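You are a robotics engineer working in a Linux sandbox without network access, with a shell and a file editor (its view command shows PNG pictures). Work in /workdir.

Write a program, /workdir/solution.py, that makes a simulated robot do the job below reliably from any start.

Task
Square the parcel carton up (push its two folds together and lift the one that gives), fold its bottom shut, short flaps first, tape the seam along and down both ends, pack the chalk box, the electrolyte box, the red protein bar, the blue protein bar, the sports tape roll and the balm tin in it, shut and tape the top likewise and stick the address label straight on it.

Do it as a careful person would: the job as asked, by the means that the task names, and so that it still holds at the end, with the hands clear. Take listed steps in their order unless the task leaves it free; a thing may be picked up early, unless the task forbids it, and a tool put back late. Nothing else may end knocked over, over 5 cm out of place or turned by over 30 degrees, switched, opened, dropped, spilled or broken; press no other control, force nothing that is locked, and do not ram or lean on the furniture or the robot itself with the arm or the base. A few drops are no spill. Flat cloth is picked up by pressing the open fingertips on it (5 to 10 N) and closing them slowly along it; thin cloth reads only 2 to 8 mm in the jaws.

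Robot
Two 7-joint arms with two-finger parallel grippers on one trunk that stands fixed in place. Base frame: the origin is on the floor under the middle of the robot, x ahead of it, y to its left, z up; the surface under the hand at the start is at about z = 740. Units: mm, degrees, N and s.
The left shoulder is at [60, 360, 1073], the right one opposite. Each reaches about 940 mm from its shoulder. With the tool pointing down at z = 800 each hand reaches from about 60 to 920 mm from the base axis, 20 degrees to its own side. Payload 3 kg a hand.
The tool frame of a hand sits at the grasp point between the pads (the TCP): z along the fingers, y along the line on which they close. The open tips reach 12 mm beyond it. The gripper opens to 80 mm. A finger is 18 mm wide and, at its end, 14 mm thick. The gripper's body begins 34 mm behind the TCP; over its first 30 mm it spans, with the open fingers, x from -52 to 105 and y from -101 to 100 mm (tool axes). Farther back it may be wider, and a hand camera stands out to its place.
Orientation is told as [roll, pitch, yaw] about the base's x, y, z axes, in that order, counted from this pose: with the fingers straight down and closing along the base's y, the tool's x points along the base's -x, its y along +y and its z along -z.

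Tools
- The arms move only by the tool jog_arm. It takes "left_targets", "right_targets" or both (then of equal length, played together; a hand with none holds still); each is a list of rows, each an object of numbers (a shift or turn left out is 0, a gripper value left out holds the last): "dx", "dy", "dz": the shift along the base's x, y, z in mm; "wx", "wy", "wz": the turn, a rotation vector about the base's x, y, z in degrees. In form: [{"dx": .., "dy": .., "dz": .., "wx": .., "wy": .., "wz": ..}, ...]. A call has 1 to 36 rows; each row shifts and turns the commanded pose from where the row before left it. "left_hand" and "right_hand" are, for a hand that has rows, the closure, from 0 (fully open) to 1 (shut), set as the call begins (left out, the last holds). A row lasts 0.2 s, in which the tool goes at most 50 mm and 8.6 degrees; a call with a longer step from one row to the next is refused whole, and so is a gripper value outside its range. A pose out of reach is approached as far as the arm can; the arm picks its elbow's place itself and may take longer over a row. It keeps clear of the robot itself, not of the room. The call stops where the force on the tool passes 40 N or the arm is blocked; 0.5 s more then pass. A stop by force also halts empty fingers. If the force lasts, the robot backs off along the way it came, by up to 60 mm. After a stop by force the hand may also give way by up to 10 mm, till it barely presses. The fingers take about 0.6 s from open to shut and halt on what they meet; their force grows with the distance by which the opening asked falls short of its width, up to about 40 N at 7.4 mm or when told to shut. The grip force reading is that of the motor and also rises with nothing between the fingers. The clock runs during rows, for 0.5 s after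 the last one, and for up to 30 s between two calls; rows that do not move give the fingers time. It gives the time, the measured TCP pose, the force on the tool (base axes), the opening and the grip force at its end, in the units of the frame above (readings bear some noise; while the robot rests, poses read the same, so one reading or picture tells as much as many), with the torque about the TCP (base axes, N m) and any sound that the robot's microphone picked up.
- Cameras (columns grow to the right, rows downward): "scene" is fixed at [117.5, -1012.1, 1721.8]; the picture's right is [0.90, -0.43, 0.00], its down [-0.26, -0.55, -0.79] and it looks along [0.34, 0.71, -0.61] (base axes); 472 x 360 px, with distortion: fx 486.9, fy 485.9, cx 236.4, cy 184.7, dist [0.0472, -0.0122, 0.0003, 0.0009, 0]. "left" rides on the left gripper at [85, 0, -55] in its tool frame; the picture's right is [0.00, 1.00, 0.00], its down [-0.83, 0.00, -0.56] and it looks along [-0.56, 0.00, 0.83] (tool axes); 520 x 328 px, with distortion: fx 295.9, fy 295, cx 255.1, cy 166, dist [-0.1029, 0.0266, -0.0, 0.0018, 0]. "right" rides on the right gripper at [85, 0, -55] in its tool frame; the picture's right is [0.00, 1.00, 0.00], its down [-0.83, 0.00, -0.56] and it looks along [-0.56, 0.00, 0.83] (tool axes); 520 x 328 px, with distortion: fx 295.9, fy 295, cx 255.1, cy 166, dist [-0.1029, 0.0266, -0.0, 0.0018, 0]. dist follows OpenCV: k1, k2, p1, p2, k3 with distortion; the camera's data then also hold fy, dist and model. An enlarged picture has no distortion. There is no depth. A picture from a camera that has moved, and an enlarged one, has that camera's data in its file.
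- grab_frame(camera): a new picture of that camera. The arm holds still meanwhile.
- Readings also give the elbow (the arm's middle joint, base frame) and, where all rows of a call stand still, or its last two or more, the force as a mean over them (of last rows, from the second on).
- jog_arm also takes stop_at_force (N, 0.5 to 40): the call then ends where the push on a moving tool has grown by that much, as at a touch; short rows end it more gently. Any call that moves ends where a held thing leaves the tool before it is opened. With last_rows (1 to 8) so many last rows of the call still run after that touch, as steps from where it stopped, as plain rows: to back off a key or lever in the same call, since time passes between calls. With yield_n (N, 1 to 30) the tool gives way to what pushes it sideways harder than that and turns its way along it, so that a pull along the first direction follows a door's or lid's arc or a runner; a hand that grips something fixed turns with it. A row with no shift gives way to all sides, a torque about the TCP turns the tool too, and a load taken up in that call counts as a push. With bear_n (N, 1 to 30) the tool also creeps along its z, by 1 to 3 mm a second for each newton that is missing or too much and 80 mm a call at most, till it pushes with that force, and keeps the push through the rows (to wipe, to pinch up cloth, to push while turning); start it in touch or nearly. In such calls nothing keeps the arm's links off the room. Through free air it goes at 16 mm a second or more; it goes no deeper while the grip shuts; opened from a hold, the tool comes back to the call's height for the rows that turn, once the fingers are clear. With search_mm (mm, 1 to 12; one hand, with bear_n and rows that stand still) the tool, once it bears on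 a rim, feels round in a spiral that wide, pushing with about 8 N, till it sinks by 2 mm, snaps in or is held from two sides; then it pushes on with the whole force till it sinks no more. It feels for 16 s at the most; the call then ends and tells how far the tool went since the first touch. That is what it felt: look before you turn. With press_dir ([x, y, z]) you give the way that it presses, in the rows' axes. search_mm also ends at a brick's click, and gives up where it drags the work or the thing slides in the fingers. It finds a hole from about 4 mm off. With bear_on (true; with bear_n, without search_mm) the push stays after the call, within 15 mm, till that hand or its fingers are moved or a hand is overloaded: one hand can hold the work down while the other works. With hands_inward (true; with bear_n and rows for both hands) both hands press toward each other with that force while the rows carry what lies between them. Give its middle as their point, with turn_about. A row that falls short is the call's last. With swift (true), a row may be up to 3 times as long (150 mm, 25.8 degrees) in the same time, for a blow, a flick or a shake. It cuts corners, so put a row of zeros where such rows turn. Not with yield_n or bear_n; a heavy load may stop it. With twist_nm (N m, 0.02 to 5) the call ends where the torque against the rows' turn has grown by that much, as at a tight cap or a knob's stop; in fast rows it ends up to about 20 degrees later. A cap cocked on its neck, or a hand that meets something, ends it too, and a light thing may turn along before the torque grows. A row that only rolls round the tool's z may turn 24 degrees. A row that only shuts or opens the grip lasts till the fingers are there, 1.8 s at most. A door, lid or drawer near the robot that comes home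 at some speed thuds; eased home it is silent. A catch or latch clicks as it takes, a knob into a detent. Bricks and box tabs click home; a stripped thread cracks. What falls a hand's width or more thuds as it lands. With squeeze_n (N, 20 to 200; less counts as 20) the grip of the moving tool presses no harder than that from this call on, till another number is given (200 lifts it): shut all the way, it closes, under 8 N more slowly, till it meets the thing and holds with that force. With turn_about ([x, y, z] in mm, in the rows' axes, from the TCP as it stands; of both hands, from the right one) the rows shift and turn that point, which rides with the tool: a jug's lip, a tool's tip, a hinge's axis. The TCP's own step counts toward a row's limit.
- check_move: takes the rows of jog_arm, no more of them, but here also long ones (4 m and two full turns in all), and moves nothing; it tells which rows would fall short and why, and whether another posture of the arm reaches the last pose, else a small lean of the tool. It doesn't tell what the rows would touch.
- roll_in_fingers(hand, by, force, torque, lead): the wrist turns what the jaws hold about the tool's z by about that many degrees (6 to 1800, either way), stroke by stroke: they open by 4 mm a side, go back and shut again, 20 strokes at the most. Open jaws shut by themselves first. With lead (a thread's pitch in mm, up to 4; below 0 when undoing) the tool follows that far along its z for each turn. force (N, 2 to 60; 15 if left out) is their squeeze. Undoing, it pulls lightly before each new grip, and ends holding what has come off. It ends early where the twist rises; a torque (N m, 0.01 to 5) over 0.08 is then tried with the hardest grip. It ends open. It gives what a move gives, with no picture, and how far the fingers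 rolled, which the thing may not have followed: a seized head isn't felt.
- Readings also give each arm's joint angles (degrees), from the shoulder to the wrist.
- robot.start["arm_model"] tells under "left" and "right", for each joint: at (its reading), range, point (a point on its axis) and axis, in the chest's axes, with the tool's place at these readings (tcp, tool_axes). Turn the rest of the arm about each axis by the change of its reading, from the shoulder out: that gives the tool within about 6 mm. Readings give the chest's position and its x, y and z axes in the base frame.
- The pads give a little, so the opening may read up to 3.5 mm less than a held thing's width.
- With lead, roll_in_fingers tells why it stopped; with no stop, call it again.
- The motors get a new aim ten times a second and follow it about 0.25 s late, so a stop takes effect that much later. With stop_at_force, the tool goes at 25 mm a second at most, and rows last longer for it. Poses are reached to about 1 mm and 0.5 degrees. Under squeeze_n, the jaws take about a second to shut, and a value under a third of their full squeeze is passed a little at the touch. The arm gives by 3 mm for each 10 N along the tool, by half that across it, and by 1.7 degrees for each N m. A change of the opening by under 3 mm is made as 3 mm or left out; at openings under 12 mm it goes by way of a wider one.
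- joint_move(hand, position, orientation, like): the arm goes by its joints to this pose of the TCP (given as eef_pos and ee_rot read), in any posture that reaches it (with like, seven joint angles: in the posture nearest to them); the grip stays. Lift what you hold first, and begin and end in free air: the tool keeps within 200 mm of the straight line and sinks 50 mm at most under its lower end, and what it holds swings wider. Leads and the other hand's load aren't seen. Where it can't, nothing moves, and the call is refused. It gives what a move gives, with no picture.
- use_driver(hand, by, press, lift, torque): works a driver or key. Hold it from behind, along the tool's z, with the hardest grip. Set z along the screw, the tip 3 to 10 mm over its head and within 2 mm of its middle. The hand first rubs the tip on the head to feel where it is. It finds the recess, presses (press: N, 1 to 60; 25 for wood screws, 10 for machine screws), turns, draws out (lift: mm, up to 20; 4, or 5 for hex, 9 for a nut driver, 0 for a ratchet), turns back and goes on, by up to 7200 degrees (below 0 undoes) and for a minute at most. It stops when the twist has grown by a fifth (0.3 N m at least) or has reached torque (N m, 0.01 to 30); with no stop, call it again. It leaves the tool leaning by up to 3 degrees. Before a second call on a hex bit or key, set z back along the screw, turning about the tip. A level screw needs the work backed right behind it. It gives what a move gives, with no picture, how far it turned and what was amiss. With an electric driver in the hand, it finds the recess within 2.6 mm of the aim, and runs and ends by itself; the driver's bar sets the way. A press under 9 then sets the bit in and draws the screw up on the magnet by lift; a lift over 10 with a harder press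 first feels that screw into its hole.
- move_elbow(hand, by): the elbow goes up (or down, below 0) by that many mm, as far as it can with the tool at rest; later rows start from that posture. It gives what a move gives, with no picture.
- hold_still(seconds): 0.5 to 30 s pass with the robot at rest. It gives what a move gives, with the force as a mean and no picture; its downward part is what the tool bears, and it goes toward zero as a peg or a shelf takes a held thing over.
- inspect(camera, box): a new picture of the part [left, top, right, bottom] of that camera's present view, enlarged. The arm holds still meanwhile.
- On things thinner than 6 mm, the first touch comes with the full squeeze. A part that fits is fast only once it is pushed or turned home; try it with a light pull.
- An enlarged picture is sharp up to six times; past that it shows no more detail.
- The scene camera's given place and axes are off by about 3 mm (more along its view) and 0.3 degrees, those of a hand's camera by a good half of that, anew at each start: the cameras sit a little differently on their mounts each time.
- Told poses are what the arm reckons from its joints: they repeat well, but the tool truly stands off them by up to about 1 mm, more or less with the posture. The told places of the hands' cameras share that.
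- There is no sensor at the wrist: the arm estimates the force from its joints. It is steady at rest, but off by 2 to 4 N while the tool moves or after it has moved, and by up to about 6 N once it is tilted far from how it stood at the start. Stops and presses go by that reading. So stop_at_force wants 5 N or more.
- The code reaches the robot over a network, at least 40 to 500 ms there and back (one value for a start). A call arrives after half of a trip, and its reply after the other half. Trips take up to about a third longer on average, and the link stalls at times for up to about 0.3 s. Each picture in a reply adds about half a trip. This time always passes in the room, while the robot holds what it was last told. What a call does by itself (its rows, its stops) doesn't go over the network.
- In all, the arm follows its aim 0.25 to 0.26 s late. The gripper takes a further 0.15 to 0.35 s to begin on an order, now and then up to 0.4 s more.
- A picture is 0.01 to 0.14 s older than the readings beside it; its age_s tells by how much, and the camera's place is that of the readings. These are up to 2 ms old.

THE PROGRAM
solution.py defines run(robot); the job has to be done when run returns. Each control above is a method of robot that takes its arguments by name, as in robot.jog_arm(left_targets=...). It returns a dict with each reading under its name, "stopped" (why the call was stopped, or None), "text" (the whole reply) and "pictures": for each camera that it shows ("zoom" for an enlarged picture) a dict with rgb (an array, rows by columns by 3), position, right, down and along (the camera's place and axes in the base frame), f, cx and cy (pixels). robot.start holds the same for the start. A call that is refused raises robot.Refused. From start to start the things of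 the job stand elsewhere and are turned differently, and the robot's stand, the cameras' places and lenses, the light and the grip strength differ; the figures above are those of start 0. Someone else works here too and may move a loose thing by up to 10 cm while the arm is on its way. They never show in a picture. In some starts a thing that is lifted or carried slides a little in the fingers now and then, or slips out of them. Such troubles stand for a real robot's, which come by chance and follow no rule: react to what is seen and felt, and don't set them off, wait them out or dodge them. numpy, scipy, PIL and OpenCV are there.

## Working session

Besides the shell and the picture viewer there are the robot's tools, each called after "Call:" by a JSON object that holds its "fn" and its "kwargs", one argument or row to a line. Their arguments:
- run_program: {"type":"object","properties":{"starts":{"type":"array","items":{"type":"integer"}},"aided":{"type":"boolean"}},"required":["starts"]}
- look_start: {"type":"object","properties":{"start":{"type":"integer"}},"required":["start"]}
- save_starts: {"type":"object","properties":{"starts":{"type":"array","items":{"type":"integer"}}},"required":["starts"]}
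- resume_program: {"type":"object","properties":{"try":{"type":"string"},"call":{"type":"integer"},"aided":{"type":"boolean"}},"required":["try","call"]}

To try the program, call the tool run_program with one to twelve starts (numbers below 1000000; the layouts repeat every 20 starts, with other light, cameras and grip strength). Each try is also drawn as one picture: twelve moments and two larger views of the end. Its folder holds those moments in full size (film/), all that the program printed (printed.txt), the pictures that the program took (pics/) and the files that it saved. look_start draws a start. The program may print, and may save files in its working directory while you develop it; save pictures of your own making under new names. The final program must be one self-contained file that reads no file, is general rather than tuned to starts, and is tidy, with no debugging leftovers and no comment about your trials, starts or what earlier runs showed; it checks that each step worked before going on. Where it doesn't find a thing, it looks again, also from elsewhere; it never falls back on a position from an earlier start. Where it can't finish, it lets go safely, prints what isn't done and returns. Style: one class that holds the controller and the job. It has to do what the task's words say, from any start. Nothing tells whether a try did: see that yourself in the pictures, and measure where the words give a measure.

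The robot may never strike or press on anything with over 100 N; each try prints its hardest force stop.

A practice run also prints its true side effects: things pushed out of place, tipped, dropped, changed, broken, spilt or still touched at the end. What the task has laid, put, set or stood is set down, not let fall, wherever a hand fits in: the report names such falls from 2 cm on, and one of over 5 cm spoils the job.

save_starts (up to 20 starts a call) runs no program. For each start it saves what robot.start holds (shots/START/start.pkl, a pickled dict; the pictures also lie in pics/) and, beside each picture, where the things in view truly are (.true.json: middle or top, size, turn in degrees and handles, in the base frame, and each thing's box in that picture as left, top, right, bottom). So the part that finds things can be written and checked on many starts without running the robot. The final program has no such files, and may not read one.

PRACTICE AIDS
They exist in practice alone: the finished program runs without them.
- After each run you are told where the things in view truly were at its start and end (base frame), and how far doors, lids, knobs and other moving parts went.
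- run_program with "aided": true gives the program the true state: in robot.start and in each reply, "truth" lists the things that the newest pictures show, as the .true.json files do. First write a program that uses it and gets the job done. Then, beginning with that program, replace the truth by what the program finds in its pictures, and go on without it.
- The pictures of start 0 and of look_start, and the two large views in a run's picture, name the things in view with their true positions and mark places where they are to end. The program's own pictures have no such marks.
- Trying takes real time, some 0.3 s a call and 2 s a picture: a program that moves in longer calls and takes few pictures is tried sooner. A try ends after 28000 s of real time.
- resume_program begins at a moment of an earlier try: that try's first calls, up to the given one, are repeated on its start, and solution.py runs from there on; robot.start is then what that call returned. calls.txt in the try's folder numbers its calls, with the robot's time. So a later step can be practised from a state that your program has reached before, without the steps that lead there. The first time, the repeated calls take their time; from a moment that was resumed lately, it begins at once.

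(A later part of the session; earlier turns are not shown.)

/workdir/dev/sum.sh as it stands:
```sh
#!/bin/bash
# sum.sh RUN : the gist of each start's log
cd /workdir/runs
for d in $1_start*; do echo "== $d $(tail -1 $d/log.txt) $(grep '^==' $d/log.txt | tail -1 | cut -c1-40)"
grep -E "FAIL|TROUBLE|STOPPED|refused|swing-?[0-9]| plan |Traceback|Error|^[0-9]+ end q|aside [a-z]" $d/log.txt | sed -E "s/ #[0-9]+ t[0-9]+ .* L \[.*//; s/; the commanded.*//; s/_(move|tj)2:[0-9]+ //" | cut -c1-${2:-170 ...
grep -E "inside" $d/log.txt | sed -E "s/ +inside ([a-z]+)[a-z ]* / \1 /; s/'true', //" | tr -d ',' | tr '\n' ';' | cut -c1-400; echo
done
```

Call:
{"fn": "run_program", "kwargs": {
  "starts": [140,141,143,145,146,147,148,149,151,153,154,155],
  "aided": true
}}

```text
start 140: the program ran to its end; ended at 1201 s after 671 calls; force stops 0; side effects: none; picture: runs/091_start140/film.png
truly, at the start (base frame, mm): parcel carton middle [511.0, 104.0, 742.0], turned -73.0 degrees; chalk box middle [691.0, 191.0, 757.0], turned -91.0 degrees; parcel carton inside top [469.0, 91.0, 828.0], turned -73.0 degrees; electrolyte box middle [543.0, 334.0, 753.0], turned 51.0 degrees; red protein bar middle [706.0, 300.0, 749.0], turned -167.0 degrees; blue protein bar middle [786.0, 417.0, 749.0], turned -5.0 degrees; sports tape roll middle [580.0, 470.0, 752.0], turned 17.0 degrees; balm tin middle [642.0, 392.0, 751.0], turned 94.0 degrees; address label middle [665.0, -468.0, 815.0], turned -75.0 degrees; parcel carton back bottom flap middle [472.0, -86.0, 752.0], turned to 0.0 degrees (shut 90.0, open 0.0); parcel carton back wall middle [562.0, -58.0, 752.0], turned to 178.0 degrees (shut 90.0, open 0.0); parcel carton front bottom flap middle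 [422.0, 76.0, 742.0], turned to 0.0 degrees (shut 90.0, open 0.0); parcel carton back top flap middle [651.0, -31.0, 752.0], turned to 0.0 degrees (shut 90.0, open 0.0); parcel carton left bottom flap middle [415.0, 111.0, 749.0], turned to 0.0 degrees (shut 90.0, open 0.0); parcel carton left wall middle [501.0, 137.0, 749.0], turned to 2.0 degrees (shut 90.0, open 0.0); parcel carton left top flap middle [587.0, 164.0, 749.0], turned to 0.0 degrees (shut 90.0, open 0.0)
truly, at the end (base frame, mm): parcel carton middle [621.0, 50.0, 792.0], turned -63.0 degrees; address label middle [505.0, -13.0, 845.0], turned 26.0 degrees; parcel carton left top flap middle [508.0, 80.0, 839.0], turned to 89.9 degrees (shut 90.0, open 0.0)
truly, parts that move: parcel carton back bottom flap turns from 90 (shut) to 0 (open) degrees: 0 at the start, -1.9 to 90.3 on the way, 90 at the end; parcel carton back wall turns from 90 (shut) to 0 (open) degrees: 178 at the start, 46.9 to 178 on the way, 90.1 at the end; parcel carton front bottom flap turns from 90 (shut) to 0 (open) degrees: 0 at the start, -2.7 to 90.3 on the way, 90 at the end; parcel carton back top flap turns from 90 (shut) to 0 (open) degrees: 0 at the start, -2.5 to 90.3 on the way, 90.2 at the end; parcel carton left bottom flap turns from 90 (shut) to 0 (open) degrees: 0 at the start, -0.2 to 120.3 on the way, 89.7 at the end; parcel carton left wall turns from 90 (shut) to 0 (open) degrees: 2 at the start, 2 to 133.1 on the way, 89.9 at the end; parcel carton left top flap turns from 90 (shut) to 0 (open) degrees: 0 at the start, 0 to 120 on the way, 89.9 at the end; parcel carton right wall turns from 90 (shut) to 0 (open) degrees: 2 at the start, 2 to 133.1 on the way, 89.9 at the end
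Trouble in trying to pack the chalk box: stopped in row 5 (left hand): the held thing left the tool; the commanded pose is now the measured one
The parcel is packed, taped and labelled.

start 141: the program ran to its end; ended at 1248 s after 714 calls; force stops 0; side effects: none; picture: runs/091_start141/film.png
truly, at the start (base frame, mm): parcel carton middle [546.0, 3.0, 742.0], turned -90.0 degrees; chalk box middle [511.0, 180.0, 757.0], turned -9.0 degrees; parcel carton inside top [501.0, 3.0, 828.0], turned -90.0 degrees; electrolyte box middle [708.0, 193.0, 753.0], turned 92.0 degrees; red protein bar middle [404.0, 189.0, 749.0], turned 68.0 degrees; blue protein bar middle [753.0, 55.0, 749.0], turned 24.0 degrees; sports tape roll middle [513.0, 303.0, 752.0], turned 113.0 degrees; balm tin middle [510.0, 398.0, 751.0], turned 117.0 degrees; address label middle [661.0, -542.0, 815.0], turned -101.0 degrees; parcel carton back top flap middle [639.0, -167.0, 752.0], turned to 0.0 degrees (shut 90.0, open 0.0); parcel carton back wall middle [545.0, -167.0, 752.0], turned to 178.0 degrees (shut 90.0, open 0.0); parcel carton back bottom flap middle [451.0, -166.0, 752.0], turned to 0.0 degrees (shut 90.0, open 0.0); red tape gun middle [530.0, -363.0, 769.0], turned -13.0 degrees; parcel carton front top flap middle [639.0, 3.0, 742.0], turned to 0.0 degrees (shut 90.0, open 0.0); parcel carton left top flap middle [636.0, 38.0, 749.0], turned to 0.0 degrees (shut 90.0, open 0.0); parcel carton left wall middle [546.0, 38.0, 749.0], turned to 2.0 degrees (shut 90.0, open 0.0)
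truly, at the end (base frame, mm): parcel carton middle [597.0, -9.0, 792.0], turned -63.0 degrees; address label middle [479.0, -62.0, 845.0], turned 26.0 degrees
truly, parts that move: parcel carton back top flap turns from 90 (shut) to 0 (open) degrees: 0 at the start, -2.9 to 90.3 on the way, 90.2 at the end; parcel carton back wall turns from 90 (shut) to 0 (open) degrees: 178 at the start, 47.1 to 178 on the way, 90.1 at the end; parcel carton back bottom flap turns from 90 (shut) to 0 (open) degrees: 0 at the start, -2.5 to 90.3 on the way, 90 at the end; parcel carton front top flap turns from 90 (shut) to 0 (open) degrees: 0 at the start, -2 to 90.3 on the way, 90.2 at the end; parcel carton left top flap turns from 90 (shut) to 0 (open) degrees: 0 at the start, 0 to 120 on the way, 89.9 at the end; parcel carton left wall turns from 90 (shut) to 0 (open) degrees: 2 at the start, 2 to 132.9 on the way, 89.9 at the end; parcel carton left bottom flap turns from 90 (shut) to 0 (open) degrees: 0 at the start, -0.5 to 120.2 on the way, 89.7 at the end; parcel carton front bottom flap turns from 90 (shut) to 0 (open) degrees: 0 at the start, -2 to 90.3 on the way, 90 at the end
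Trouble in trying to make room: stopped in row 3 (left hand): the held thing left the tool; the commanded pose is now the measured one
Trouble in trying to tape the top: stopped (right hand): the held thing left the tool; the commanded pose is now the measured one
The parcel is packed, taped and labelled.

start 143: the program ran to its end; ended at 1291 s after 661 calls; force stops 1, the hardest at 40 N; side effects: none; picture: runs/091_start143/film.png
truly, at the start (base frame, mm): parcel carton middle [602.0, 20.0, 742.0], turned -81.0 degrees; chalk box middle [758.0, 235.0, 757.0], turned 157.0 degrees; parcel carton inside top [558.0, 13.0, 828.0], turned -81.0 degrees; electrolyte box middle [404.0, 171.0, 753.0], turned -87.0 degrees; red protein bar middle [363.0, 53.0, 749.0], turned -101.0 degrees; blue protein bar middle [512.0, 212.0, 749.0], turned 79.0 degrees; sports tape roll middle [477.0, 374.0, 752.0], turned 87.0 degrees; balm tin middle [560.0, 391.0, 751.0], turned 105.0 degrees; address label middle [640.0, -514.0, 815.0], turned -85.0 degrees; parcel carton back wall middle [628.0, -148.0, 752.0], turned to 178.0 degrees (shut 90.0, open 0.0); parcel carton back bottom flap middle [535.0, -162.0, 752.0], turned to 0.0 degrees (shut 90.0, open 0.0); parcel carton right bottom flap middle [544.0, -196.0, 745.0], turned to -0.0 degrees (shut 90.0, open 0.0); red tape gun middle [586.0, -333.0, 769.0], turned -7.0 degrees; parcel carton back top flap middle [721.0, -134.0, 752.0], turned to 0.0 degrees (shut 90.0, open 0.0); leaflet middle [878.0, -144.0, 873.0], turned -84.0 degrees; parcel carton front bottom flap middle [509.0, 6.0, 742.0], turned to 0.0 degrees (shut 90.0, open 0.0)
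truly, at the end (base frame, mm): parcel carton middle [608.0, -5.0, 792.0], turned -62.0 degrees; address label middle [496.0, -68.0, 845.0], turned 29.0 degrees
truly, parts that move: parcel carton back wall turns from 90 (shut) to 0 (open) degrees: 178 at the start, 46.3 to 178 on the way, 90.1 at the end; parcel carton back bottom flap turns from 90 (shut) to 0 (open) degrees: 0 at the start, -2.1 to 90.3 on the way, 90 at the end; parcel carton right bottom flap turns from 90 (shut) to 0 (open) degrees: -0 at the start, -0.5 to 118.8 on the way, 89.7 at the end; parcel carton back top flap turns from 90 (shut) to 0 (open) degrees: 0 at the start, -2.6 to 90.3 on the way, 90.2 at the end; parcel carton front bottom flap turns from 90 (shut) to 0 (open) degrees: 0 at the start, -1.6 to 90.3 on the way, 90 at the end; parcel carton left wall turns from 90 (shut) to 0 (open) degrees: 2 at the start, 2 to 133.7 on the way, 89.9 at the end; parcel carton left top flap turns from 90 (shut) to 0 (open) degrees: 0 at the start, 0 to 120.1 on the way, 89.9 at the end; parcel carton front top flap turns from 90 (shut) to 0 (open) degrees: 0 at the start, -1.5 to 90.3 on the way, 90.2 at the end
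Trouble in trying to take the label: stopped in row 1 (right hand): the force on the tool passed its limit at 40 N (the readings are from after the stop); the commanded pose is now the measured one
The parcel is packed, taped and labelled.

start 145: the program ran to its end; ended at 1115 s after 620 calls; force stops 0; side effects: none; picture: runs/091_start145/film.png
truly, at the start (base frame, mm): parcel carton middle [620.0, 30.0, 742.0], turned -96.0 degrees; chalk box middle [808.0, 212.0, 757.0], turned 80.0 degrees; parcel carton inside top [575.0, 35.0, 828.0], turned -96.0 degrees; electrolyte box middle [538.0, 422.0, 753.0], turned -69.0 degrees; red protein bar middle [535.0, 228.0, 749.0], turned 115.0 degrees; blue protein bar middle [708.0, 267.0, 749.0], turned -101.0 degrees; sports tape roll middle [645.0, 424.0, 752.0], turned -83.0 degrees; balm tin middle [727.0, 390.0, 751.0], turned 159.0 degrees; address label middle [633.0, -514.0, 815.0], turned -107.0 degrees; parcel carton back bottom flap middle [508.0, -129.0, 752.0], turned to 0.0 degrees (shut 90.0, open 0.0); parcel carton right bottom flap middle [508.0, -164.0, 745.0], turned to -0.0 degrees (shut 90.0, open 0.0); parcel carton front bottom flap middle [526.0, 40.0, 742.0], turned to 0.0 degrees (shut 90.0, open 0.0); parcel carton left bottom flap middle [534.0, 74.0, 749.0], turned to 0.0 degrees (shut 90.0, open 0.0); parcel carton back wall middle [602.0, -139.0, 752.0], turned to 178.0 degrees (shut 90.0, open 0.0); parcel carton left wall middle [623.0, 65.0, 749.0], turned to 2.0 degrees (shut 90.0, open 0.0); parcel carton back top flap middle [695.0, -149.0, 752.0], turned to 0.0 degrees (shut 90.0, open 0.0)
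truly, at the end (base frame, mm): parcel carton middle [673.0, 6.0, 792.0], turned -62.0 degrees; address label middle [558.0, -56.0, 845.0], turned 28.0 degrees
truly, parts that move: parcel carton back bottom flap turns from 90 (shut) to 0 (open) degrees: 0 at the start, -2.2 to 90.3 on the way, 90 at the end; parcel carton right bottom flap turns from 90 (shut) to 0 (open) degrees: -0 at the start, -0 to 119.8 on the way, 89.7 at the end; parcel carton front bottom flap turns from 90 (shut) to 0 (open) degrees: 0 at the start, -1.4 to 90.3 on the way, 90 at the end; parcel carton left bottom flap turns from 90 (shut) to 0 (open) degrees: 0 at the start, 0 to 120.1 on the way, 89.7 at the end; parcel carton back wall turns from 90 (shut) to 0 (open) degrees: 178 at the start, 46.8 to 178 on the way, 90.1 at the end; parcel carton left wall turns from 90 (shut) to 0 (open) degrees: 2 at the start, 2 to 133.2 on the way, 89.9 at the end; parcel carton back top flap turns from 90 (shut) to 0 (open) degrees: 0 at the start, -2.3 to 90.3 on the way, 90.2 at the end; parcel carton right wall turns from 90 (shut) to 0 (open) degrees: 2 at the start, 2 to 133.2 on the way, 89.9 at the end
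The parcel is packed, taped and labelled.

start 146: the program ran to its end; ended at 1297 s after 637 calls; force stops 0; side effects: none; picture: runs/091_start146/film.png
truly, at the start (base frame, mm): parcel carton middle [438.0, 65.0, 742.0], turned -90.0 degrees; chalk box middle [661.0, 186.0, 757.0], turned 110.0 degrees; parcel carton inside top [393.0, 65.0, 828.0], turned -90.0 degrees; electrolyte box middle [588.0, 417.0, 753.0], turned 66.0 degrees; red protein bar middle [304.0, 367.0, 749.0], turned 71.0 degrees; blue protein bar middle [439.0, 227.0, 749.0], turned 19.0 degrees; sports tape roll middle [598.0, 275.0, 752.0], turned 23.0 degrees; balm tin middle [440.0, 392.0, 751.0], turned -114.0 degrees; address label middle [513.0, -465.0, 815.0], turned -90.0 degrees; parcel carton back top flap middle [532.0, -105.0, 752.0], turned to 0.0 degrees (shut 90.0, open 0.0); parcel carton back wall middle [438.0, -105.0, 752.0], turned to 178.0 degrees (shut 90.0, open 0.0); parcel carton front top flap middle [532.0, 65.0, 742.0], turned to 0.0 degrees (shut 90.0, open 0.0); parcel carton left top flap middle [528.0, 100.0, 749.0], turned to 0.0 degrees (shut 90.0, open 0.0); parcel carton back bottom flap middle [344.0, -105.0, 752.0], turned to 0.0 degrees (shut 90.0, open 0.0); leaflet middle [807.0, -25.0, 873.0], turned -90.0 degrees; red tape gun middle [437.0, -306.0, 769.0], turned 2.0 degrees
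truly, at the end (base frame, mm): parcel carton middle [589.0, 4.0, 792.0], turned -61.0 degrees; address label middle [476.0, -65.0, 845.0], turned 29.0 degrees
truly, parts that move: parcel carton back top flap turns from 90 (shut) to 0 (open) degrees: 0 at the start, -3.5 to 90.3 on the way, 90.2 at the end; parcel carton back wall turns from 90 (shut) to 0 (open) degrees: 178 at the start, 46.6 to 178 on the way, 90.1 at the end; parcel carton front top flap turns from 90 (shut) to 0 (open) degrees: 0 at the start, -1.7 to 90.3 on the way, 90.2 at the end; parcel carton left top flap turns from 90 (shut) to 0 (open) degrees: 0 at the start, 0 to 120 on the way, 89.9 at the end; parcel carton back bottom flap turns from 90 (shut) to 0 (open) degrees: 0 at the start, -2.6 to 90.3 on the way, 90 at the end; parcel carton right top flap turns from 90 (shut) to 0 (open) degrees: -0 at the start, -0 to 119.6 on the way, 89.9 at the end; parcel carton right wall turns from 90 (shut) to 0 (open) degrees: 2 at the start, 2 to 133.4 on the way, 89.9 at the end; parcel carton right bottom flap turns from 90 (shut) to 0 (open) degrees: -0 at the start, -0 to 119.5 on the way, 89.7 at the end
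The parcel is packed, taped and labelled.

start 147: the program ran to its end; ended at 886 s after 443 calls; force stops 0; side effects: none; picture: runs/091_start147/film.png
truly, at the start (base frame, mm): parcel carton middle [456.0, 113.0, 742.0], turned -87.0 degrees; chalk box middle [623.0, 224.0, 757.0], turned 122.0 degrees; parcel carton inside top [411.0, 110.0, 828.0], turned -87.0 degrees; electrolyte box middle [390.0, 329.0, 753.0], turned 46.0 degrees; red protein bar middle [302.0, 433.0, 749.0], turned 143.0 degrees; blue protein bar middle [395.0, 511.0, 749.0], turned -84.0 degrees; sports tape roll middle [633.0, 379.0, 752.0], turned -94.0 degrees; balm tin middle [520.0, 412.0, 751.0], turned -19.0 degrees; address label middle [458.0, -406.0, 815.0], turned -94.0 degrees; leaflet middle [785.0, 82.0, 873.0], turned -89.0 degrees; parcel carton back top flap middle [558.0, -52.0, 752.0], turned to 0.0 degrees (shut 90.0, open 0.0); parcel carton front top flap middle [549.0, 118.0, 742.0], turned to 0.0 degrees (shut 90.0, open 0.0); parcel carton left top flap middle [544.0, 153.0, 749.0], turned to 0.0 degrees (shut 90.0, open 0.0); parcel carton back wall middle [465.0, -57.0, 752.0], turned to 178.0 degrees (shut 90.0, open 0.0); parcel carton left wall middle [454.0, 148.0, 749.0], turned to 2.0 degrees (shut 90.0, open 0.0); parcel carton back bottom flap middle [371.0, -62.0, 752.0], turned to 0.0 degrees (shut 90.0, open 0.0)
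truly, at the end (base frame, mm): parcel carton middle [481.0, -105.0, 876.0], turned -40.0 degrees; chalk box middle [623.0, 224.0, 757.0], turned 122.0 degrees; parcel carton inside top [537.0, -39.0, 921.0], turned -40.0 degrees; electrolyte box middle [390.0, 329.0, 753.0], turned 46.0 degrees; red protein bar middle [302.0, 433.0, 749.0], turned 143.0 degrees; blue protein bar middle [395.0, 511.0, 749.0], turned -84.0 degrees; sports tape roll middle [633.0, 379.0, 752.0], turned -94.0 degrees; balm tin middle [520.0, 412.0, 751.0], turned -19.0 degrees; address label middle [458.0, -406.0, 815.0], turned -94.0 degrees; parcel carton left bottom flap middle [477.0, 12.0, 923.0], turned to 90.0 degrees (shut 90.0, open 0.0); parcel carton front bottom flap middle [509.0, -72.0, 927.0], turned to 90.2 degrees (shut 90.0, open 0.0); parcel carton left wall middle [444.0, 40.0, 876.0], turned to 89.9 degrees (shut 90.0, open 0.0)
truly, parts that move: parcel carton back top flap turns from 90 (shut) to 0 (open) degrees: 0 at the start, -2.2 to 2.2 on the way, 1.6 at the end; parcel carton front top flap turns from 90 (shut) to 0 (open) degrees: 0 at the start, 0 to 0.6 on the way, 0.6 at the end; parcel carton left top flap turns from 90 (shut) to 0 (open) degrees: 0 at the start, 0 to 0 on the way, 0 at the end; parcel carton back wall turns from 90 (shut) to 0 (open) degrees: 178 at the start, 47.7 to 178 on the way, 90.1 at the end; parcel carton left wall turns from 90 (shut) to 0 (open) degrees: 2 at the start, 2 to 132.3 on the way, 89.9 at the end; parcel carton back bottom flap turns from 90 (shut) to 0 (open) degrees: 0 at the start, -2.2 to 90.3 on the way, 90.3 at the end; parcel carton right wall turns from 90 (shut) to 0 (open) degrees: 2 at the start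, 2 to 132.3 on the way, 89.9 at the end; parcel carton right top flap turns from 90 (shut) to 0 (open) degrees: -0 at the start, -0 to -0 on the way, -0 at the end
Trouble in trying to tape the bottom: the strip is not whole
Trouble in trying to tape the bottom: right hand out of reach, approached as far as the arm can: row 9 (row 9: joint 3, 6 at its end (1 is at the shoulder); short by 14.0 mm and 2.0 degrees)
Trouble in trying to tape the bottom: right hand out of reach, approached as far as the arm can: row 9 (row 9: joint 3, 6 at its end (1 is at the shoulder); short by 18.0 mm and 3.0 degrees)
Trouble in trying to tape the bottom: right hand out of reach, approached as far as the arm can: row 9 (row 9: joint 6 at its end (1 is at the shoulder); short by 13.0 mm and 2.0 degrees)
Not done: tape the bottom, keep the room free, turn the carton over, pack the chalk box, pack the electrolyte box, pack the red protein bar, pack the blue protein bar, pack the sports tape roll, pack the balm tin, fold the top shut, tape the top, take the label, stick the label on, put the tape gun back.

start 148: the program ran to its end; ended at 1209 s after 610 calls; force stops 0; side effects: none; picture: runs/091_start148/film.png
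truly, at the start (base frame, mm): parcel carton middle [661.0, 30.0, 742.0], turned -117.0 degrees; chalk box middle [561.0, 460.0, 757.0], turned -175.0 degrees; parcel carton inside top [621.0, 51.0, 828.0], turned -117.0 degrees; electrolyte box middle [722.0, 310.0, 753.0], turned 175.0 degrees; red protein bar middle [549.0, 341.0, 749.0], turned 23.0 degrees; blue protein bar middle [822.0, 171.0, 749.0], turned -81.0 degrees; sports tape roll middle [732.0, 475.0, 752.0], turned 108.0 degrees; balm tin middle [500.0, 251.0, 751.0], turned -15.0 degrees; address label middle [794.0, -465.0, 815.0], turned -93.0 degrees; parcel carton back bottom flap middle [500.0, -78.0, 752.0], turned to 0.0 degrees (shut 90.0, open 0.0); parcel carton right bottom flap middle [488.0, -112.0, 745.0], turned to -0.0 degrees (shut 90.0, open 0.0); parcel carton back wall middle [584.0, -121.0, 752.0], turned to 178.0 degrees (shut 90.0, open 0.0); parcel carton right wall middle [568.0, -152.0, 745.0], turned to 2.0 degrees (shut 90.0, open 0.0); parcel carton front bottom flap middle [577.0, 73.0, 742.0], turned to 0.0 degrees (shut 90.0, open 0.0); parcel carton back top flap middle [668.0, -163.0, 752.0], turned to 0.0 degrees (shut 90.0, open 0.0); parcel carton left bottom flap middle [597.0, 103.0, 749.0], turned to 0.0 degrees (shut 90.0, open 0.0)
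truly, at the end (base frame, mm): parcel carton middle [678.0, -3.0, 792.0], turned -63.0 degrees; address label middle [557.0, -61.0, 845.0], turned 26.0 degrees
truly, parts that move: parcel carton back bottom flap turns from 90 (shut) to 0 (open) degrees: 0 at the start, -1.8 to 90.3 on the way, 90 at the end; parcel carton right bottom flap turns from 90 (shut) to 0 (open) degrees: -0 at the start, -0.2 to 120.4 on the way, 89.7 at the end; parcel carton back wall turns from 90 (shut) to 0 (open) degrees: 178 at the start, 46.4 to 178 on the way, 90.1 at the end; parcel carton right wall turns from 90 (shut) to 0 (open) degrees: 2 at the start, 2 to 133.6 on the way, 89.9 at the end; parcel carton front bottom flap turns from 90 (shut) to 0 (open) degrees: 0 at the start, -1.7 to 90.3 on the way, 90 at the end; parcel carton back top flap turns from 90 (shut) to 0 (open) degrees: 0 at the start, -3.2 to 90.3 on the way, 90.2 at the end; parcel carton left bottom flap turns from 90 (shut) to 0 (open) degrees: 0 at the start, -0.1 to 120.5 on the way, 89.7 at the end; parcel carton left wall turns from 90 (shut) to 0 (open) degrees: 2 at the start, 2 to 133.6 on the way, 89.9 at the end
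The parcel is packed, taped and labelled.

start 149: the program ran to its end; ended at 834 s after 447 calls; force stops 0; side effects: none; picture: runs/091_start149/film.png
truly, at the start (base frame, mm): parcel carton middle [438.0, 115.0, 742.0], turned -90.0 degrees; chalk box middle [640.0, 169.0, 757.0], turned 108.0 degrees; parcel carton inside top [393.0, 115.0, 828.0], turned -90.0 degrees; electrolyte box middle [589.0, 455.0, 753.0], turned 145.0 degrees; red protein bar middle [308.0, 375.0, 749.0], turned 122.0 degrees; blue protein bar middle [417.0, 302.0, 749.0], turned -99.0 degrees; sports tape roll middle [390.0, 461.0, 752.0], turned 96.0 degrees; balm tin middle [529.0, 316.0, 751.0], turned -11.0 degrees; address label middle [513.0, -415.0, 815.0], turned -90.0 degrees; parcel carton back wall middle [438.0, -55.0, 752.0], turned to 178.0 degrees (shut 90.0, open 0.0); parcel carton back top flap middle [532.0, -55.0, 752.0], turned to 0.0 degrees (shut 90.0, open 0.0); parcel carton front top flap middle [532.0, 115.0, 742.0], turned to 0.0 degrees (shut 90.0, open 0.0); parcel carton left top flap middle [528.0, 150.0, 749.0], turned to 0.0 degrees (shut 90.0, open 0.0); parcel carton left wall middle [438.0, 150.0, 749.0], turned to 2.0 degrees (shut 90.0, open 0.0); parcel carton back bottom flap middle [344.0, -55.0, 752.0], turned to 0.0 degrees (shut 90.0, open 0.0); parcel carton front bottom flap middle [344.0, 115.0, 742.0], turned to 0.0 degrees (shut 90.0, open 0.0)
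truly, at the end (base frame, mm): parcel carton middle [571.0, 3.0, 792.0], turned -62.0 degrees; chalk box middle [536.0, -10.0, 761.0], turned -151.0 degrees; parcel carton inside top [494.0, -38.0, 748.0], turned -62.0 degrees; electrolyte box middle [460.0, -51.0, 757.0], turned 28.0 degrees; red protein bar middle [452.0, 525.0, 749.0], turned 135.0 degrees; blue protein bar middle [418.0, 306.0, 749.0], turned -99.0 degrees; sports tape roll middle [482.0, 554.0, 752.0], turned 90.0 degrees; balm tin middle [529.0, 316.0, 751.0], turned -11.0 degrees; address label middle [513.0, -415.0, 815.0], turned -90.0 degrees; parcel carton left top flap middle [437.0, 70.0, 882.0], turned to 0.0 degrees (shut 90.0, open 0.0); parcel carton back top flap middle [418.0, -78.0, 886.0], turned to 1.2 degrees (shut 90.0, open 0.0); parcel carton right top flap middle [551.0, -145.0, 882.0], turned to 0.0 degrees (shut 90.0, open 0.0)
truly, parts that move: parcel carton back wall turns from 90 (shut) to 0 (open) degrees: 178 at the start, 46.7 to 178 on the way, 90.1 at the end; parcel carton back top flap turns from 90 (shut) to 0 (open) degrees: 0 at the start, 0 to 1.3 on the way, 1.2 at the end; parcel carton front top flap turns from 90 (shut) to 0 (open) degrees: 0 at the start, -2.1 to 1.3 on the way, -1.5 at the end; parcel carton left top flap turns from 90 (shut) to 0 (open) degrees: 0 at the start, 0 to 0 on the way, 0 at the end; parcel carton left wall turns from 90 (shut) to 0 (open) degrees: 2 at the start, 2 to 133.3 on the way, 89.9 at the end; parcel carton back bottom flap turns from 90 (shut) to 0 (open) degrees: 0 at the start, -2.3 to 90.3 on the way, 90.2 at the end; parcel carton front bottom flap turns from 90 (shut) to 0 (open) degrees: 0 at the start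, -2.6 to 90.3 on the way, 90.2 at the end; parcel carton right top flap turns from 90 (shut) to 0 (open) degrees: -0 at the start, -0 to -0 on the way, 0 at the end
Trouble in trying to pack the red protein bar: stopped in row 4 (left hand): the force on the tool changed by as much as was asked; the commanded pose now lies on the row's line, as far along as the tool got
Trouble in trying to pack the red protein bar: stopped in row 5 (left hand): the force on the tool changed by as much as was asked; the commanded pose now lies on the row's line, as far along as the tool got
Trouble in trying to pack the red protein bar: stopped in row 5 (left hand): the force on the tool changed by as much as was asked; the commanded pose now lies on the row's line, as far along as the tool got
Trouble in trying to pack the red protein bar: stopped in row 4 (left hand): the force on the tool changed by as much as was asked; the commanded pose now lies on the row's line, as far along as the tool got
Not done: pack the red protein bar, pack the blue protein bar, pack the sports tape roll, pack the balm tin, fold the top shut, tape the top, take the label, stick the label on, put the tape gun back.

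start 151: the program ran to its end; ended at 1665 s after 813 calls; force stops 0; side effects: none; picture: runs/091_start151/film.png
truly, at the start (base frame, mm): chalk box middle [648.0, 121.0, 757.0], turned -161.0 degrees; parcel carton inside top [449.0, -64.0, 828.0], turned -77.0 degrees; electrolyte box middle [674.0, 250.0, 753.0], turned 44.0 degrees; red protein bar middle [470.0, 219.0, 749.0], turned 99.0 degrees; blue protein bar middle [731.0, 18.0, 749.0], turned -64.0 degrees; sports tape roll middle [417.0, 349.0, 752.0], turned -122.0 degrees; balm tin middle [555.0, 301.0, 751.0], turned 106.0 degrees; address label middle [570.0, -622.0, 815.0], turned -68.0 degrees; parcel carton back wall middle [531.0, -219.0, 752.0], turned to 178.0 degrees (shut 90.0, open 0.0); parcel carton back bottom flap middle [439.0, -240.0, 752.0], turned to 0.0 degrees (shut 90.0, open 0.0); parcel carton right wall middle [539.0, -253.0, 745.0], turned to 2.0 degrees (shut 90.0, open 0.0); parcel carton right bottom flap middle [451.0, -274.0, 745.0], turned to -0.0 degrees (shut 90.0, open 0.0); parcel carton back top flap middle [622.0, -198.0, 752.0], turned to 0.0 degrees (shut 90.0, open 0.0); red tape gun middle [513.0, -440.0, 769.0], turned 0.0 degrees; parcel carton front bottom flap middle [401.0, -75.0, 742.0], turned to 0.0 degrees (shut 90.0, open 0.0); parcel carton left top flap middle [572.0, 1.0, 749.0], turned to 0.0 degrees (shut 90.0, open 0.0)
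truly, at the end (base frame, mm): parcel carton middle [629.0, 4.0, 792.0], turned -63.0 degrees; address label middle [517.0, -56.0, 845.0], turned 28.0 degrees
truly, parts that move: parcel carton back wall turns from 90 (shut) to 0 (open) degrees: 178 at the start, 46.8 to 178 on the way, 90.2 at the end; parcel carton back bottom flap turns from 90 (shut) to 0 (open) degrees: 0 at the start, -1.9 to 90.3 on the way, 90 at the end; parcel carton right wall turns from 90 (shut) to 0 (open) degrees: 2 at the start, 2 to 133.2 on the way, 89.8 at the end; parcel carton right bottom flap turns from 90 (shut) to 0 (open) degrees: -0 at the start, -0.2 to 120.6 on the way, 89.7 at the end; parcel carton back top flap turns from 90 (shut) to 0 (open) degrees: 0 at the start, -2.7 to 90.3 on the way, 90.2 at the end; parcel carton front bottom flap turns from 90 (shut) to 0 (open) degrees: 0 at the start, -2.1 to 90.3 on the way, 90 at the end; parcel carton left top flap turns from 90 (shut) to 0 (open) degrees: 0 at the start, 0 to 119.9 on the way, 89.9 at the end; parcel carton front top flap turns from 90 (shut) to 0 (open) degrees: 0 at the start, -1.5 to 90.3 on the way, 90.2 at the end
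Trouble in trying to make room: stopped in row 6 (left hand): the force on the tool changed by as much as was asked; the commanded pose now lies on the row's line, as far along as the tool got
Trouble in trying to make room: stopped in row 5 (left hand): the held thing left the tool; the commanded pose is now the measured one
Trouble in trying to tape the bottom: stopped (right hand): the held thing left the tool; the commanded pose is now the measured one
Trouble in trying to pack the balm tin: stopped in row 5 (left hand): the held thing left the tool; the commanded pose is now the measured one
The parcel is packed, taped and labelled.

start 153: the program ran to its end; ended at 1490 s after 761 calls; force stops 0; side effects: none; picture: runs/091_start153/film.png
truly, at the start (base frame, mm): parcel carton middle [391.0, 59.0, 742.0], turned -85.0 degrees; chalk box middle [428.0, 339.0, 757.0], turned 5.0 degrees; parcel carton inside top [347.0, 55.0, 828.0], turned -85.0 degrees; electrolyte box middle [609.0, -71.0, 753.0], turned 123.0 degrees; red protein bar middle [468.0, 274.0, 749.0], turned 178.0 degrees; blue protein bar middle [556.0, 387.0, 749.0], turned 158.0 degrees; sports tape roll middle [416.0, 454.0, 752.0], turned 99.0 degrees; balm tin middle [301.0, 271.0, 751.0], turned -42.0 degrees; address label middle [549.0, -471.0, 815.0], turned -87.0 degrees; parcel carton back wall middle [407.0, -110.0, 752.0], turned to 178.0 degrees (shut 90.0, open 0.0); parcel carton back top flap middle [500.0, -102.0, 752.0], turned to 0.0 degrees (shut 90.0, open 0.0); parcel carton back bottom flap middle [313.0, -119.0, 752.0], turned to 0.0 degrees (shut 90.0, open 0.0); parcel carton right wall middle [410.0, -146.0, 745.0], turned to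 2.0 degrees (shut 90.0, open 0.0); parcel carton left wall middle [388.0, 94.0, 749.0], turned to 2.0 degrees (shut 90.0, open 0.0); parcel carton right top flap middle [500.0, -137.0, 745.0], turned to -0.0 degrees (shut 90.0, open 0.0); parcel carton front top flap middle [485.0, 67.0, 742.0], turned to 0.0 degrees (shut 90.0, open 0.0)
truly, at the end (base frame, mm): parcel carton middle [594.0, 11.0, 792.0], turned -60.0 degrees; address label middle [483.0, -56.0, 845.0], turned 32.0 degrees
truly, parts that move: parcel carton back wall turns from 90 (shut) to 0 (open) degrees: 178 at the start, 47.5 to 178 on the way, 90.1 at the end; parcel carton back top flap turns from 90 (shut) to 0 (open) degrees: 0 at the start, -2.4 to 90.3 on the way, 90.2 at the end; parcel carton back bottom flap turns from 90 (shut) to 0 (open) degrees: 0 at the start, -2.6 to 90.3 on the way, 90 at the end; parcel carton right wall turns from 90 (shut) to 0 (open) degrees: 2 at the start, 2 to 132.5 on the way, 89.9 at the end; parcel carton left wall turns from 90 (shut) to 0 (open) degrees: 2 at the start, 2 to 132.5 on the way, 89.9 at the end; parcel carton right top flap turns from 90 (shut) to 0 (open) degrees: -0 at the start, -0 to 119.8 on the way, 89.9 at the end; parcel carton front top flap turns from 90 (shut) to 0 (open) degrees: 0 at the start, -1.8 to 90.3 on the way, 90.2 at the end; parcel carton right bottom flap turns from 90 (shut) to 0 (open) degrees: -0 at the start, -0 to 119.6 on the way, 89.7 at the end
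Trouble in trying to open the carton: the hands have no room at it
Trouble in trying to pack the balm tin: it does not go down
The parcel is packed, taped and labelled.

start 154: the program ran to its end; ended at 1304 s after 698 calls; force stops 0; side effects: none; picture: runs/091_start154/film.png
truly, at the start (base frame, mm): parcel carton middle [491.0, 128.0, 742.0], turned -75.0 degrees; chalk box middle [382.0, 434.0, 757.0], turned 142.0 degrees; parcel carton inside top [448.0, 116.0, 828.0], turned -75.0 degrees; electrolyte box middle [708.0, 189.0, 753.0], turned -12.0 degrees; red protein bar middle [738.0, 461.0, 749.0], turned 39.0 degrees; blue protein bar middle [533.0, 369.0, 749.0], turned -64.0 degrees; sports tape roll middle [433.0, 574.0, 752.0], turned 76.0 degrees; balm tin middle [542.0, 520.0, 751.0], turned 114.0 degrees; address label middle [562.0, -397.0, 815.0], turned -70.0 degrees; parcel carton back wall middle [536.0, -36.0, 752.0], turned to 178.0 degrees (shut 90.0, open 0.0); parcel carton back bottom flap middle [446.0, -61.0, 752.0], turned to 0.0 degrees (shut 90.0, open 0.0); parcel carton left wall middle [482.0, 162.0, 749.0], turned to 2.0 degrees (shut 90.0, open 0.0); parcel carton front bottom flap middle [400.0, 103.0, 742.0], turned to 0.0 degrees (shut 90.0, open 0.0); parcel carton left bottom flap middle [395.0, 138.0, 749.0], turned to 0.0 degrees (shut 90.0, open 0.0); parcel carton right wall middle [546.0, -70.0, 745.0], turned to 2.0 degrees (shut 90.0, open 0.0); parcel carton back top flap middle [627.0, -11.0, 752.0], turned to 0.0 degrees (shut 90.0, open 0.0)
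truly, at the end (base frame, mm): parcel carton middle [575.0, 85.0, 792.0], turned -62.0 degrees; address label middle [461.0, 19.0, 845.0], turned 26.0 degrees; parcel carton left top flap middle [461.0, 115.0, 839.0], turned to 89.9 degrees (shut 90.0, open 0.0)
truly, parts that move: parcel carton back wall turns from 90 (shut) to 0 (open) degrees: 178 at the start, 46.3 to 178 on the way, 90.1 at the end; parcel carton back bottom flap turns from 90 (shut) to 0 (open) degrees: 0 at the start, -2.2 to 90.3 on the way, 90 at the end; parcel carton left wall turns from 90 (shut) to 0 (open) degrees: 2 at the start, 2 to 133.7 on the way, 89.9 at the end; parcel carton front bottom flap turns from 90 (shut) to 0 (open) degrees: 0 at the start, -2.4 to 90.3 on the way, 90 at the end; parcel carton left bottom flap turns from 90 (shut) to 0 (open) degrees: 0 at the start, -0.8 to 120.2 on the way, 89.7 at the end; parcel carton right wall turns from 90 (shut) to 0 (open) degrees: 2 at the start, 2 to 133.7 on the way, 89.9 at the end; parcel carton back top flap turns from 90 (shut) to 0 (open) degrees: 0 at the start, -2.3 to 90.3 on the way, 90.2 at the end; parcel carton right bottom flap turns from 90 (shut) to 0 (open) degrees: -0 at the start, -0.7 to 120.1 on the way, 89.7 at the end
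Trouble in trying to pack the red protein bar: stopped in row 5 (left hand): the held thing left the tool; the commanded pose is now the measured one
Trouble in trying to pack the sports tape roll: stopped (left hand): the held thing left the tool; the commanded pose is now the measured one
The parcel is packed, taped and labelled.

start 155: the program ran to its end; ended at 1166 s after 661 calls; force stops 0; side effects: none; picture: runs/091_start155/film.png
truly, at the start (base frame, mm): parcel carton middle [551.0, -26.0, 742.0], turned -58.0 degrees; chalk box middle [803.0, 107.0, 757.0], turned -80.0 degrees; parcel carton inside top [513.0, -50.0, 828.0], turned -58.0 degrees; electrolyte box middle [591.0, 251.0, 753.0], turned 12.0 degrees; red protein bar middle [687.0, 169.0, 749.0], turned -88.0 degrees; blue protein bar middle [665.0, 428.0, 749.0], turned -173.0 degrees; sports tape roll middle [441.0, 266.0, 752.0], turned 55.0 degrees; balm tin middle [491.0, 371.0, 751.0], turned 150.0 degrees; address label middle [545.0, -510.0, 815.0], turned -111.0 degrees; parcel carton back wall middle [641.0, -171.0, 752.0], turned to 178.0 degrees (shut 90.0, open 0.0); parcel carton back bottom flap middle [561.0, -220.0, 752.0], turned to 0.0 degrees (shut 90.0, open 0.0); parcel carton right bottom flap middle [583.0, -248.0, 745.0], turned to -0.0 degrees (shut 90.0, open 0.0); red tape gun middle [673.0, -353.0, 769.0], turned 3.0 degrees; parcel carton back top flap middle [720.0, -122.0, 752.0], turned to 0.0 degrees (shut 90.0, open 0.0); parcel carton front bottom flap middle [472.0, -76.0, 742.0], turned to 0.0 degrees (shut 90.0, open 0.0); parcel carton left top flap middle [609.0, 51.0, 749.0], turned to 0.0 degrees (shut 90.0, open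 0.0)
truly, at the end (base frame, mm): parcel carton middle [609.0, -10.0, 792.0], turned -63.0 degrees; address label middle [493.0, -74.0, 845.0], turned 27.0 degrees
truly, parts that move: parcel carton back wall turns from 90 (shut) to 0 (open) degrees: 178 at the start, 47.1 to 178 on the way, 90.1 at the end; parcel carton back bottom flap turns from 90 (shut) to 0 (open) degrees: 0 at the start, -2.1 to 90.3 on the way, 90 at the end; parcel carton right bottom flap turns from 90 (shut) to 0 (open) degrees: -0 at the start, -0 to 120.4 on the way, 89.7 at the end; parcel carton back top flap turns from 90 (shut) to 0 (open) degrees: 0 at the start, -3.3 to 90.3 on the way, 90.2 at the end; parcel carton front bottom flap turns from 90 (shut) to 0 (open) degrees: 0 at the start, -1.4 to 90.3 on the way, 90 at the end; parcel carton left top flap turns from 90 (shut) to 0 (open) degrees: 0 at the start, 0 to 120.6 on the way, 89.9 at the end; parcel carton front top flap turns from 90 (shut) to 0 (open) degrees: 0 at the start, -2 to 90.3 on the way, 90.2 at the end; parcel carton left wall turns from 90 (shut) to 0 (open) degrees: 2 at the start, 2 to 132.9 on the way, 89.9 at the end
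The parcel is packed, taped and labelled.
```

```bash
cd /workdir; dev/sum.sh 091 150 9
```

```text
== 091_start140 end t1200 cpu 40 == put the tape gun back step 18 #671 t1
18 aside tape gun [ 480. -380.  -77.]
23 aside chalk box [480. 500.  89.]
   STOPPED #318 jog_arm stopped in row 5 (left hand): the held thing left the tool
TROUBLE pack:1581 pick:1620 lift:823 Trouble('stopped in row 5 (left hand): the held thing left the tool
      plan left room 6 [ 557.  -17. 1070.]
      plan left room 4 [ 502.  -42. 1070.]
      plan left room 7 [ 572.   -6. 1070.]
      plan right room 8 [ 650. -248. 1081.]
   refused joint_move it found no way there; nothing moved
95 chalk 0.0366 (1 45 21 0 0);102 electrolyte 0.0256 (0 -38 17 0 0);109 red 0.0509 (0 -39 39 0 0);116 blue 0.0283 (0 -38 58 0 0);123 sports 0.0608 (0 41 50 -18 0);130 balm 0.0886 (0 35 74 -19 0);

== 091_start141 end t1247 cpu 44 == put the tape gun back step 18 #714 t1
15   see chalk box q0.75 [511, 179, -10] err -0.2 -0.7 -1.1 FAIL
   STOPPED #24 jog_arm stopped in row 3 (left hand): the held thing left the tool
TROUBLE make_room:1103 put_back:843 Trouble('stopped in row 3 (left hand): the held thing left the tool
24 aside blue protein bar [580. 240.  24.]
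      plan left room 5 [ 536.  -39. 1070.]
      plan left room 1 [ 482.  -66. 1070.]
      plan left room 8 [ 551.  -30. 1070.]
      plan right room 7 [ 627. -272. 1081.]
   STOPPED #571 joint_move stopped (right hand): the held thing left the tool
92 chalk 0.0597 (0 46 21 0 0);99 electrolyte 0.0232 (-1 -37 17 0 0);106 red 0.0493 (0 -37 39 0 0);113 blue 0.0284 (0 -37 58 -1 0);120 sports 0.0604 (0 40 50 -14 0);127 balm 0.0830 (-3 32 74 -11 0);

== 091_start143 end t1288 cpu 38 == put the tape gun back step 18 #661 t1
18 aside red protein bar [600. 300.  79.]
      plan left room 5 [ 545.  -31. 1070.]
      plan left room 3 [ 491.  -58. 1070.]
      plan left room 6 [ 562.  -22. 1070.]
      plan right room 7 [ 638. -265. 1081.]
   STOPPED #607 jog_arm stopped in row 1 (right hand): the force on the tool passed its limit at 40 N (the readings are from after the stop)
TROUBLE take_label:1698 set_jaws:704 Trouble('stopped in row 1 (right hand): the force on the tool passed its limit at 40 N (the readings are from aft
      plan left room -18 [429.  52. 950.]
165 end q0.97 s -1.4 far -44.4 turn 0.6
86 chalk 0.0629 (0 46 21 1 0);93 electrolyte 0.0237 (1 -38 17 0 0);100 red 0.0408 (0 -38 39 0 0);107 blue 0.0198 (0 -40 58 0 0);114 sports 0.0607 (0 40 50 -41 0);121 balm 0.0869 (0 30 74 -26 0);

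== 091_start145 end t1114 cpu 34 == put the tape gun back step 18 #620 t1
      plan left room 5 [ 605.  -24. 1070.]
      plan left room 5 [ 552.  -50. 1070.]
      plan left room 8 [ 626.  -13. 1070.]
      plan left room -18 [494.  61. 950.]
158 end q0.96 s -0.2 far -46.2 turn 0.3
81 chalk 0.0693 (0 46 21 1 0);88 electrolyte 0.0286 (0 -40 17 0 0);95 red 0.0517 (0 -38 39 0 0);102 blue 0.0280 (-1 -38 58 0 0);109 sports 0.0629 (0 42 50 -30 0);116 balm 0.0903 (-1 34 74 37 0);

== 091_start146 end t1294 cpu 43 == put the tape gun back step 18 #637 t1
18 aside tape gun [ 720. -340.    3.]
      plan left room 4 [ 502.  -38. 1070.]
      plan left room 4 [ 452.  -64. 1070.]
      plan left room 7 [328. 378. 896.]
      plan right room 6 [ 629. -255. 1081.]
      plan left room -18 [409.  53. 950.]
164 end q0.95 s -3.3 far -47.2 turn -0.0
85 chalk 0.0627 (0 47 21 0 0);92 electrolyte 0.0315 (0 -39 17 0 0);102 red 0.0530 (0 -38 39 0 0);109 blue 0.0346 (0 -39 58 0 0);116 sports 0.0604 (0 41 50 -11 0);123 balm 0.0870 (0 32 74 4 0);

== 091_start147 end t886 cpu 26 == tape the bottom step 5 #185 t398
18 aside tape gun [ 700. -400.   29.]
TROUBLE seal:1387 Trouble('the strip is not whole')
      plan right room -36 [ 724. -203. 1165.]
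TROUBLE seal:1383 tape:1522 roll:1494 Trouble('right hand out of reach, approached as far as the arm can: row 9 (row 9: joint 3, 6 at its end (1 is at
      plan right room -35 [ 725. -202. 1165.]
TROUBLE seal:1383 tape:1522 roll:1494 Trouble('right hand out of reach, approached as far as the arm can: row 9 (row 9: joint 3, 6 at its end (1 is at
      plan right room -35 [ 727. -200. 1165.]
TROUBLE seal:1383 tape:1522 roll:1494 Trouble('right hand out of reach, approached as far as the arm can: row 9 (row 9: joint 6 at its end (1 is at th

== 091_start148 end t1207 cpu 38 == put the tape gun back step 18 #610 t1
74   see chalk box q0.73 [560, 459, 184] err -1.0 -1.1 -0.5 FAIL
75   see chalk box q0.70 [560, 459, 184] err -0.6 -0.9 -0.7 FAIL
      plan left room 6 [ 607.  -34. 1070.]
      plan left room 4 [ 554.  -59. 1070.]
      plan left room -18 [500.  55. 950.]
158 end q0.97 s 3.3 far -49.2 turn -0.8
79 chalk 0.0521 (0 46 21 0 0);86 electrolyte 0.0255 (0 -38 17 0 0);93 red 0.0495 (0 -37 39 0 0);103 blue 0.0273 (0 -38 58 0 0);110 sports 0.0596 (0 40 50 -21 0);117 balm 0.0872 (0 33 74 -44 0);

== 091_start149 end t834 cpu 36 == pack the red protein bar step 10 #359
18 aside tape gun [ 760. -340.   32.]
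23 aside chalk box [640. 340. 108.]
      plan left room 5 [ 508.  -28. 1070.]
      plan left room 4 [ 455.  -53. 1070.]
TROUBLE pack:1581 pick:1618 Trouble("stopped in row 4 (left hand): the force on the tool changed by as much as was asked
TROUBLE pack:1581 pick:1618 Trouble("stopped in row 5 (left hand): the force on the tool changed by as much as was asked
TROUBLE pack:1581 pick:1618 Trouble("stopped in row 5 (left hand): the force on the tool changed by as much as was asked
TROUBLE pack:1581 pick:1618 Trouble("stopped in row 4 (left hand): the force on the tool changed by as much as was asked
90 chalk 0.0614 (1 47 21 1 0);97 electrolyte 0.0336 (0 -36 17 0 0);

== 091_start151 end t1662 cpu 60 == put the tape gun back step 18 #813 t1
18 aside chalk box [640. 360.  19.]
TROUBLE make_room:1100 pick:1614 rake:1647 Trouble("stopped in row 6 (left hand): the force on the tool changed by as much as was asked
   STOPPED #69 jog_arm stopped in row 5 (left hand): the held thing left the tool
TROUBLE make_room:1100 pick:1620 lift:822 Trouble('stopped in row 5 (left hand): the held thing left the tool
35 aside blue protein bar [500. 360. 121.]
      plan left room -5 [ 355. -231. 1004.]
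   refused joint_move it found no way there; nothing moved
   STOPPED #268 joint_move stopped (right hand): the held thing left the tool
TROUBLE seal:1383 tape:1500 swing:780 Trouble('stopped (right hand): the held thing left the tool
117 chalk 0.0628 (0 46 21 1 0);124 electrolyte 0.0293 (0 -38 17 0 0);131 red 0.0519 (-1 -38 39 0 0);138 blue 0.0393 (0 -29 58 0 0);145 sports 0.0599 (0 43 50 36 0);157 balm 0.0874 (0 32 76 16 6);

== 091_start153 end t1488 cpu 57 == put the tape gun back step 18 #761 t1
18 aside tape gun [ 740. -340.    2.]
23 aside electrolyte box [600. 260. 123.]
TROUBLE open_up:1135 Trouble('the hands have no room at it')
93   see chalk box q0.76 [428, 338, 6] err -0.2 -1.1 0.7 FAIL
94   see chalk box q0.74 [428, 338, 5] err 0.2 -1.1 0.3 FAIL
      plan left room 5 [ 510.  -28. 1070.]
      plan left room 2 [ 457.  -54. 1070.]
      plan left room 6 [ 540.  -13. 1070.]
TROUBLE pack:1583 Trouble('it does not go down')
98 chalk 0.0599 (0 46 21 0 0);105 electrolyte 0.0383 (0 -38 17 0 0);112 red 0.0565 (0 -37 39 0 0);119 blue 0.0356 (0 -37 58 0 0);126 sports 0.0601 (0 41 50 -24 0);137 balm 0.0000 (320 39 11 16 0);143 balm 0.0875 (0 32 74 -13 0);

== 091_start154 end t1302 cpu 55 == put the tape gun back step 18 #698 t1
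18 aside tape gun [ 800. -280.   -5.]
      plan left room 6 [ 506.  -34. 1070.]
      plan left room 2 [ 452.  -60. 1070.]
   STOPPED #361 jog_arm stopped in row 5 (left hand): the held thing left the tool
TROUBLE pack:1581 pick:1620 lift:822 Trouble('stopped in row 5 (left hand): the held thing left the tool
      plan left room 6 [ 528.  -21. 1070.]
   STOPPED #437 joint_move stopped (left hand): the held thing left the tool
TROUBLE pack:1583 put_in:1663 swing:780 Trouble('stopped (left hand): the held thing left the tool
      plan left room 3 [582. 118. 891.]
88 chalk 0.0546 (0 47 21 0 0);95 electrolyte 0.0248 (0 -37 17 0 0);107 red 0.0479 (0 -37 39 0 0);114 blue 0.0292 (1 -39 58 0 0);120 sports 0.0000;127 sports 0.0594 (0 45 50 -6 180);134 balm 0.0809 (1 35 74 -7 0);

== 091_start155 end t1165 cpu 41 == put the tape gun back step 18 #661 t1
18 aside red protein bar [580. 340.  92.]
      plan left room 5 [ 552.  -34. 1070.]
      plan left room 2 [ 497.  -61. 1070.]
      plan right room 7 [ 642. -270. 1081.]
      plan left room -18 [432.  46. 950.]
169 end q0.97 s -3.1 far -48.3 turn 0.2
89 chalk 0.0698 (0 47 21 0 0);99 electrolyte 0.0223 (0 -39 17 0 0);106 red 0.0478 (0 -38 39 0 0);113 blue 0.0250 (0 -39 58 0 0);120 sports 0.0650 (0 43 50 -40 0);127 balm 0.0890 (0 34 74 29 0);
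```

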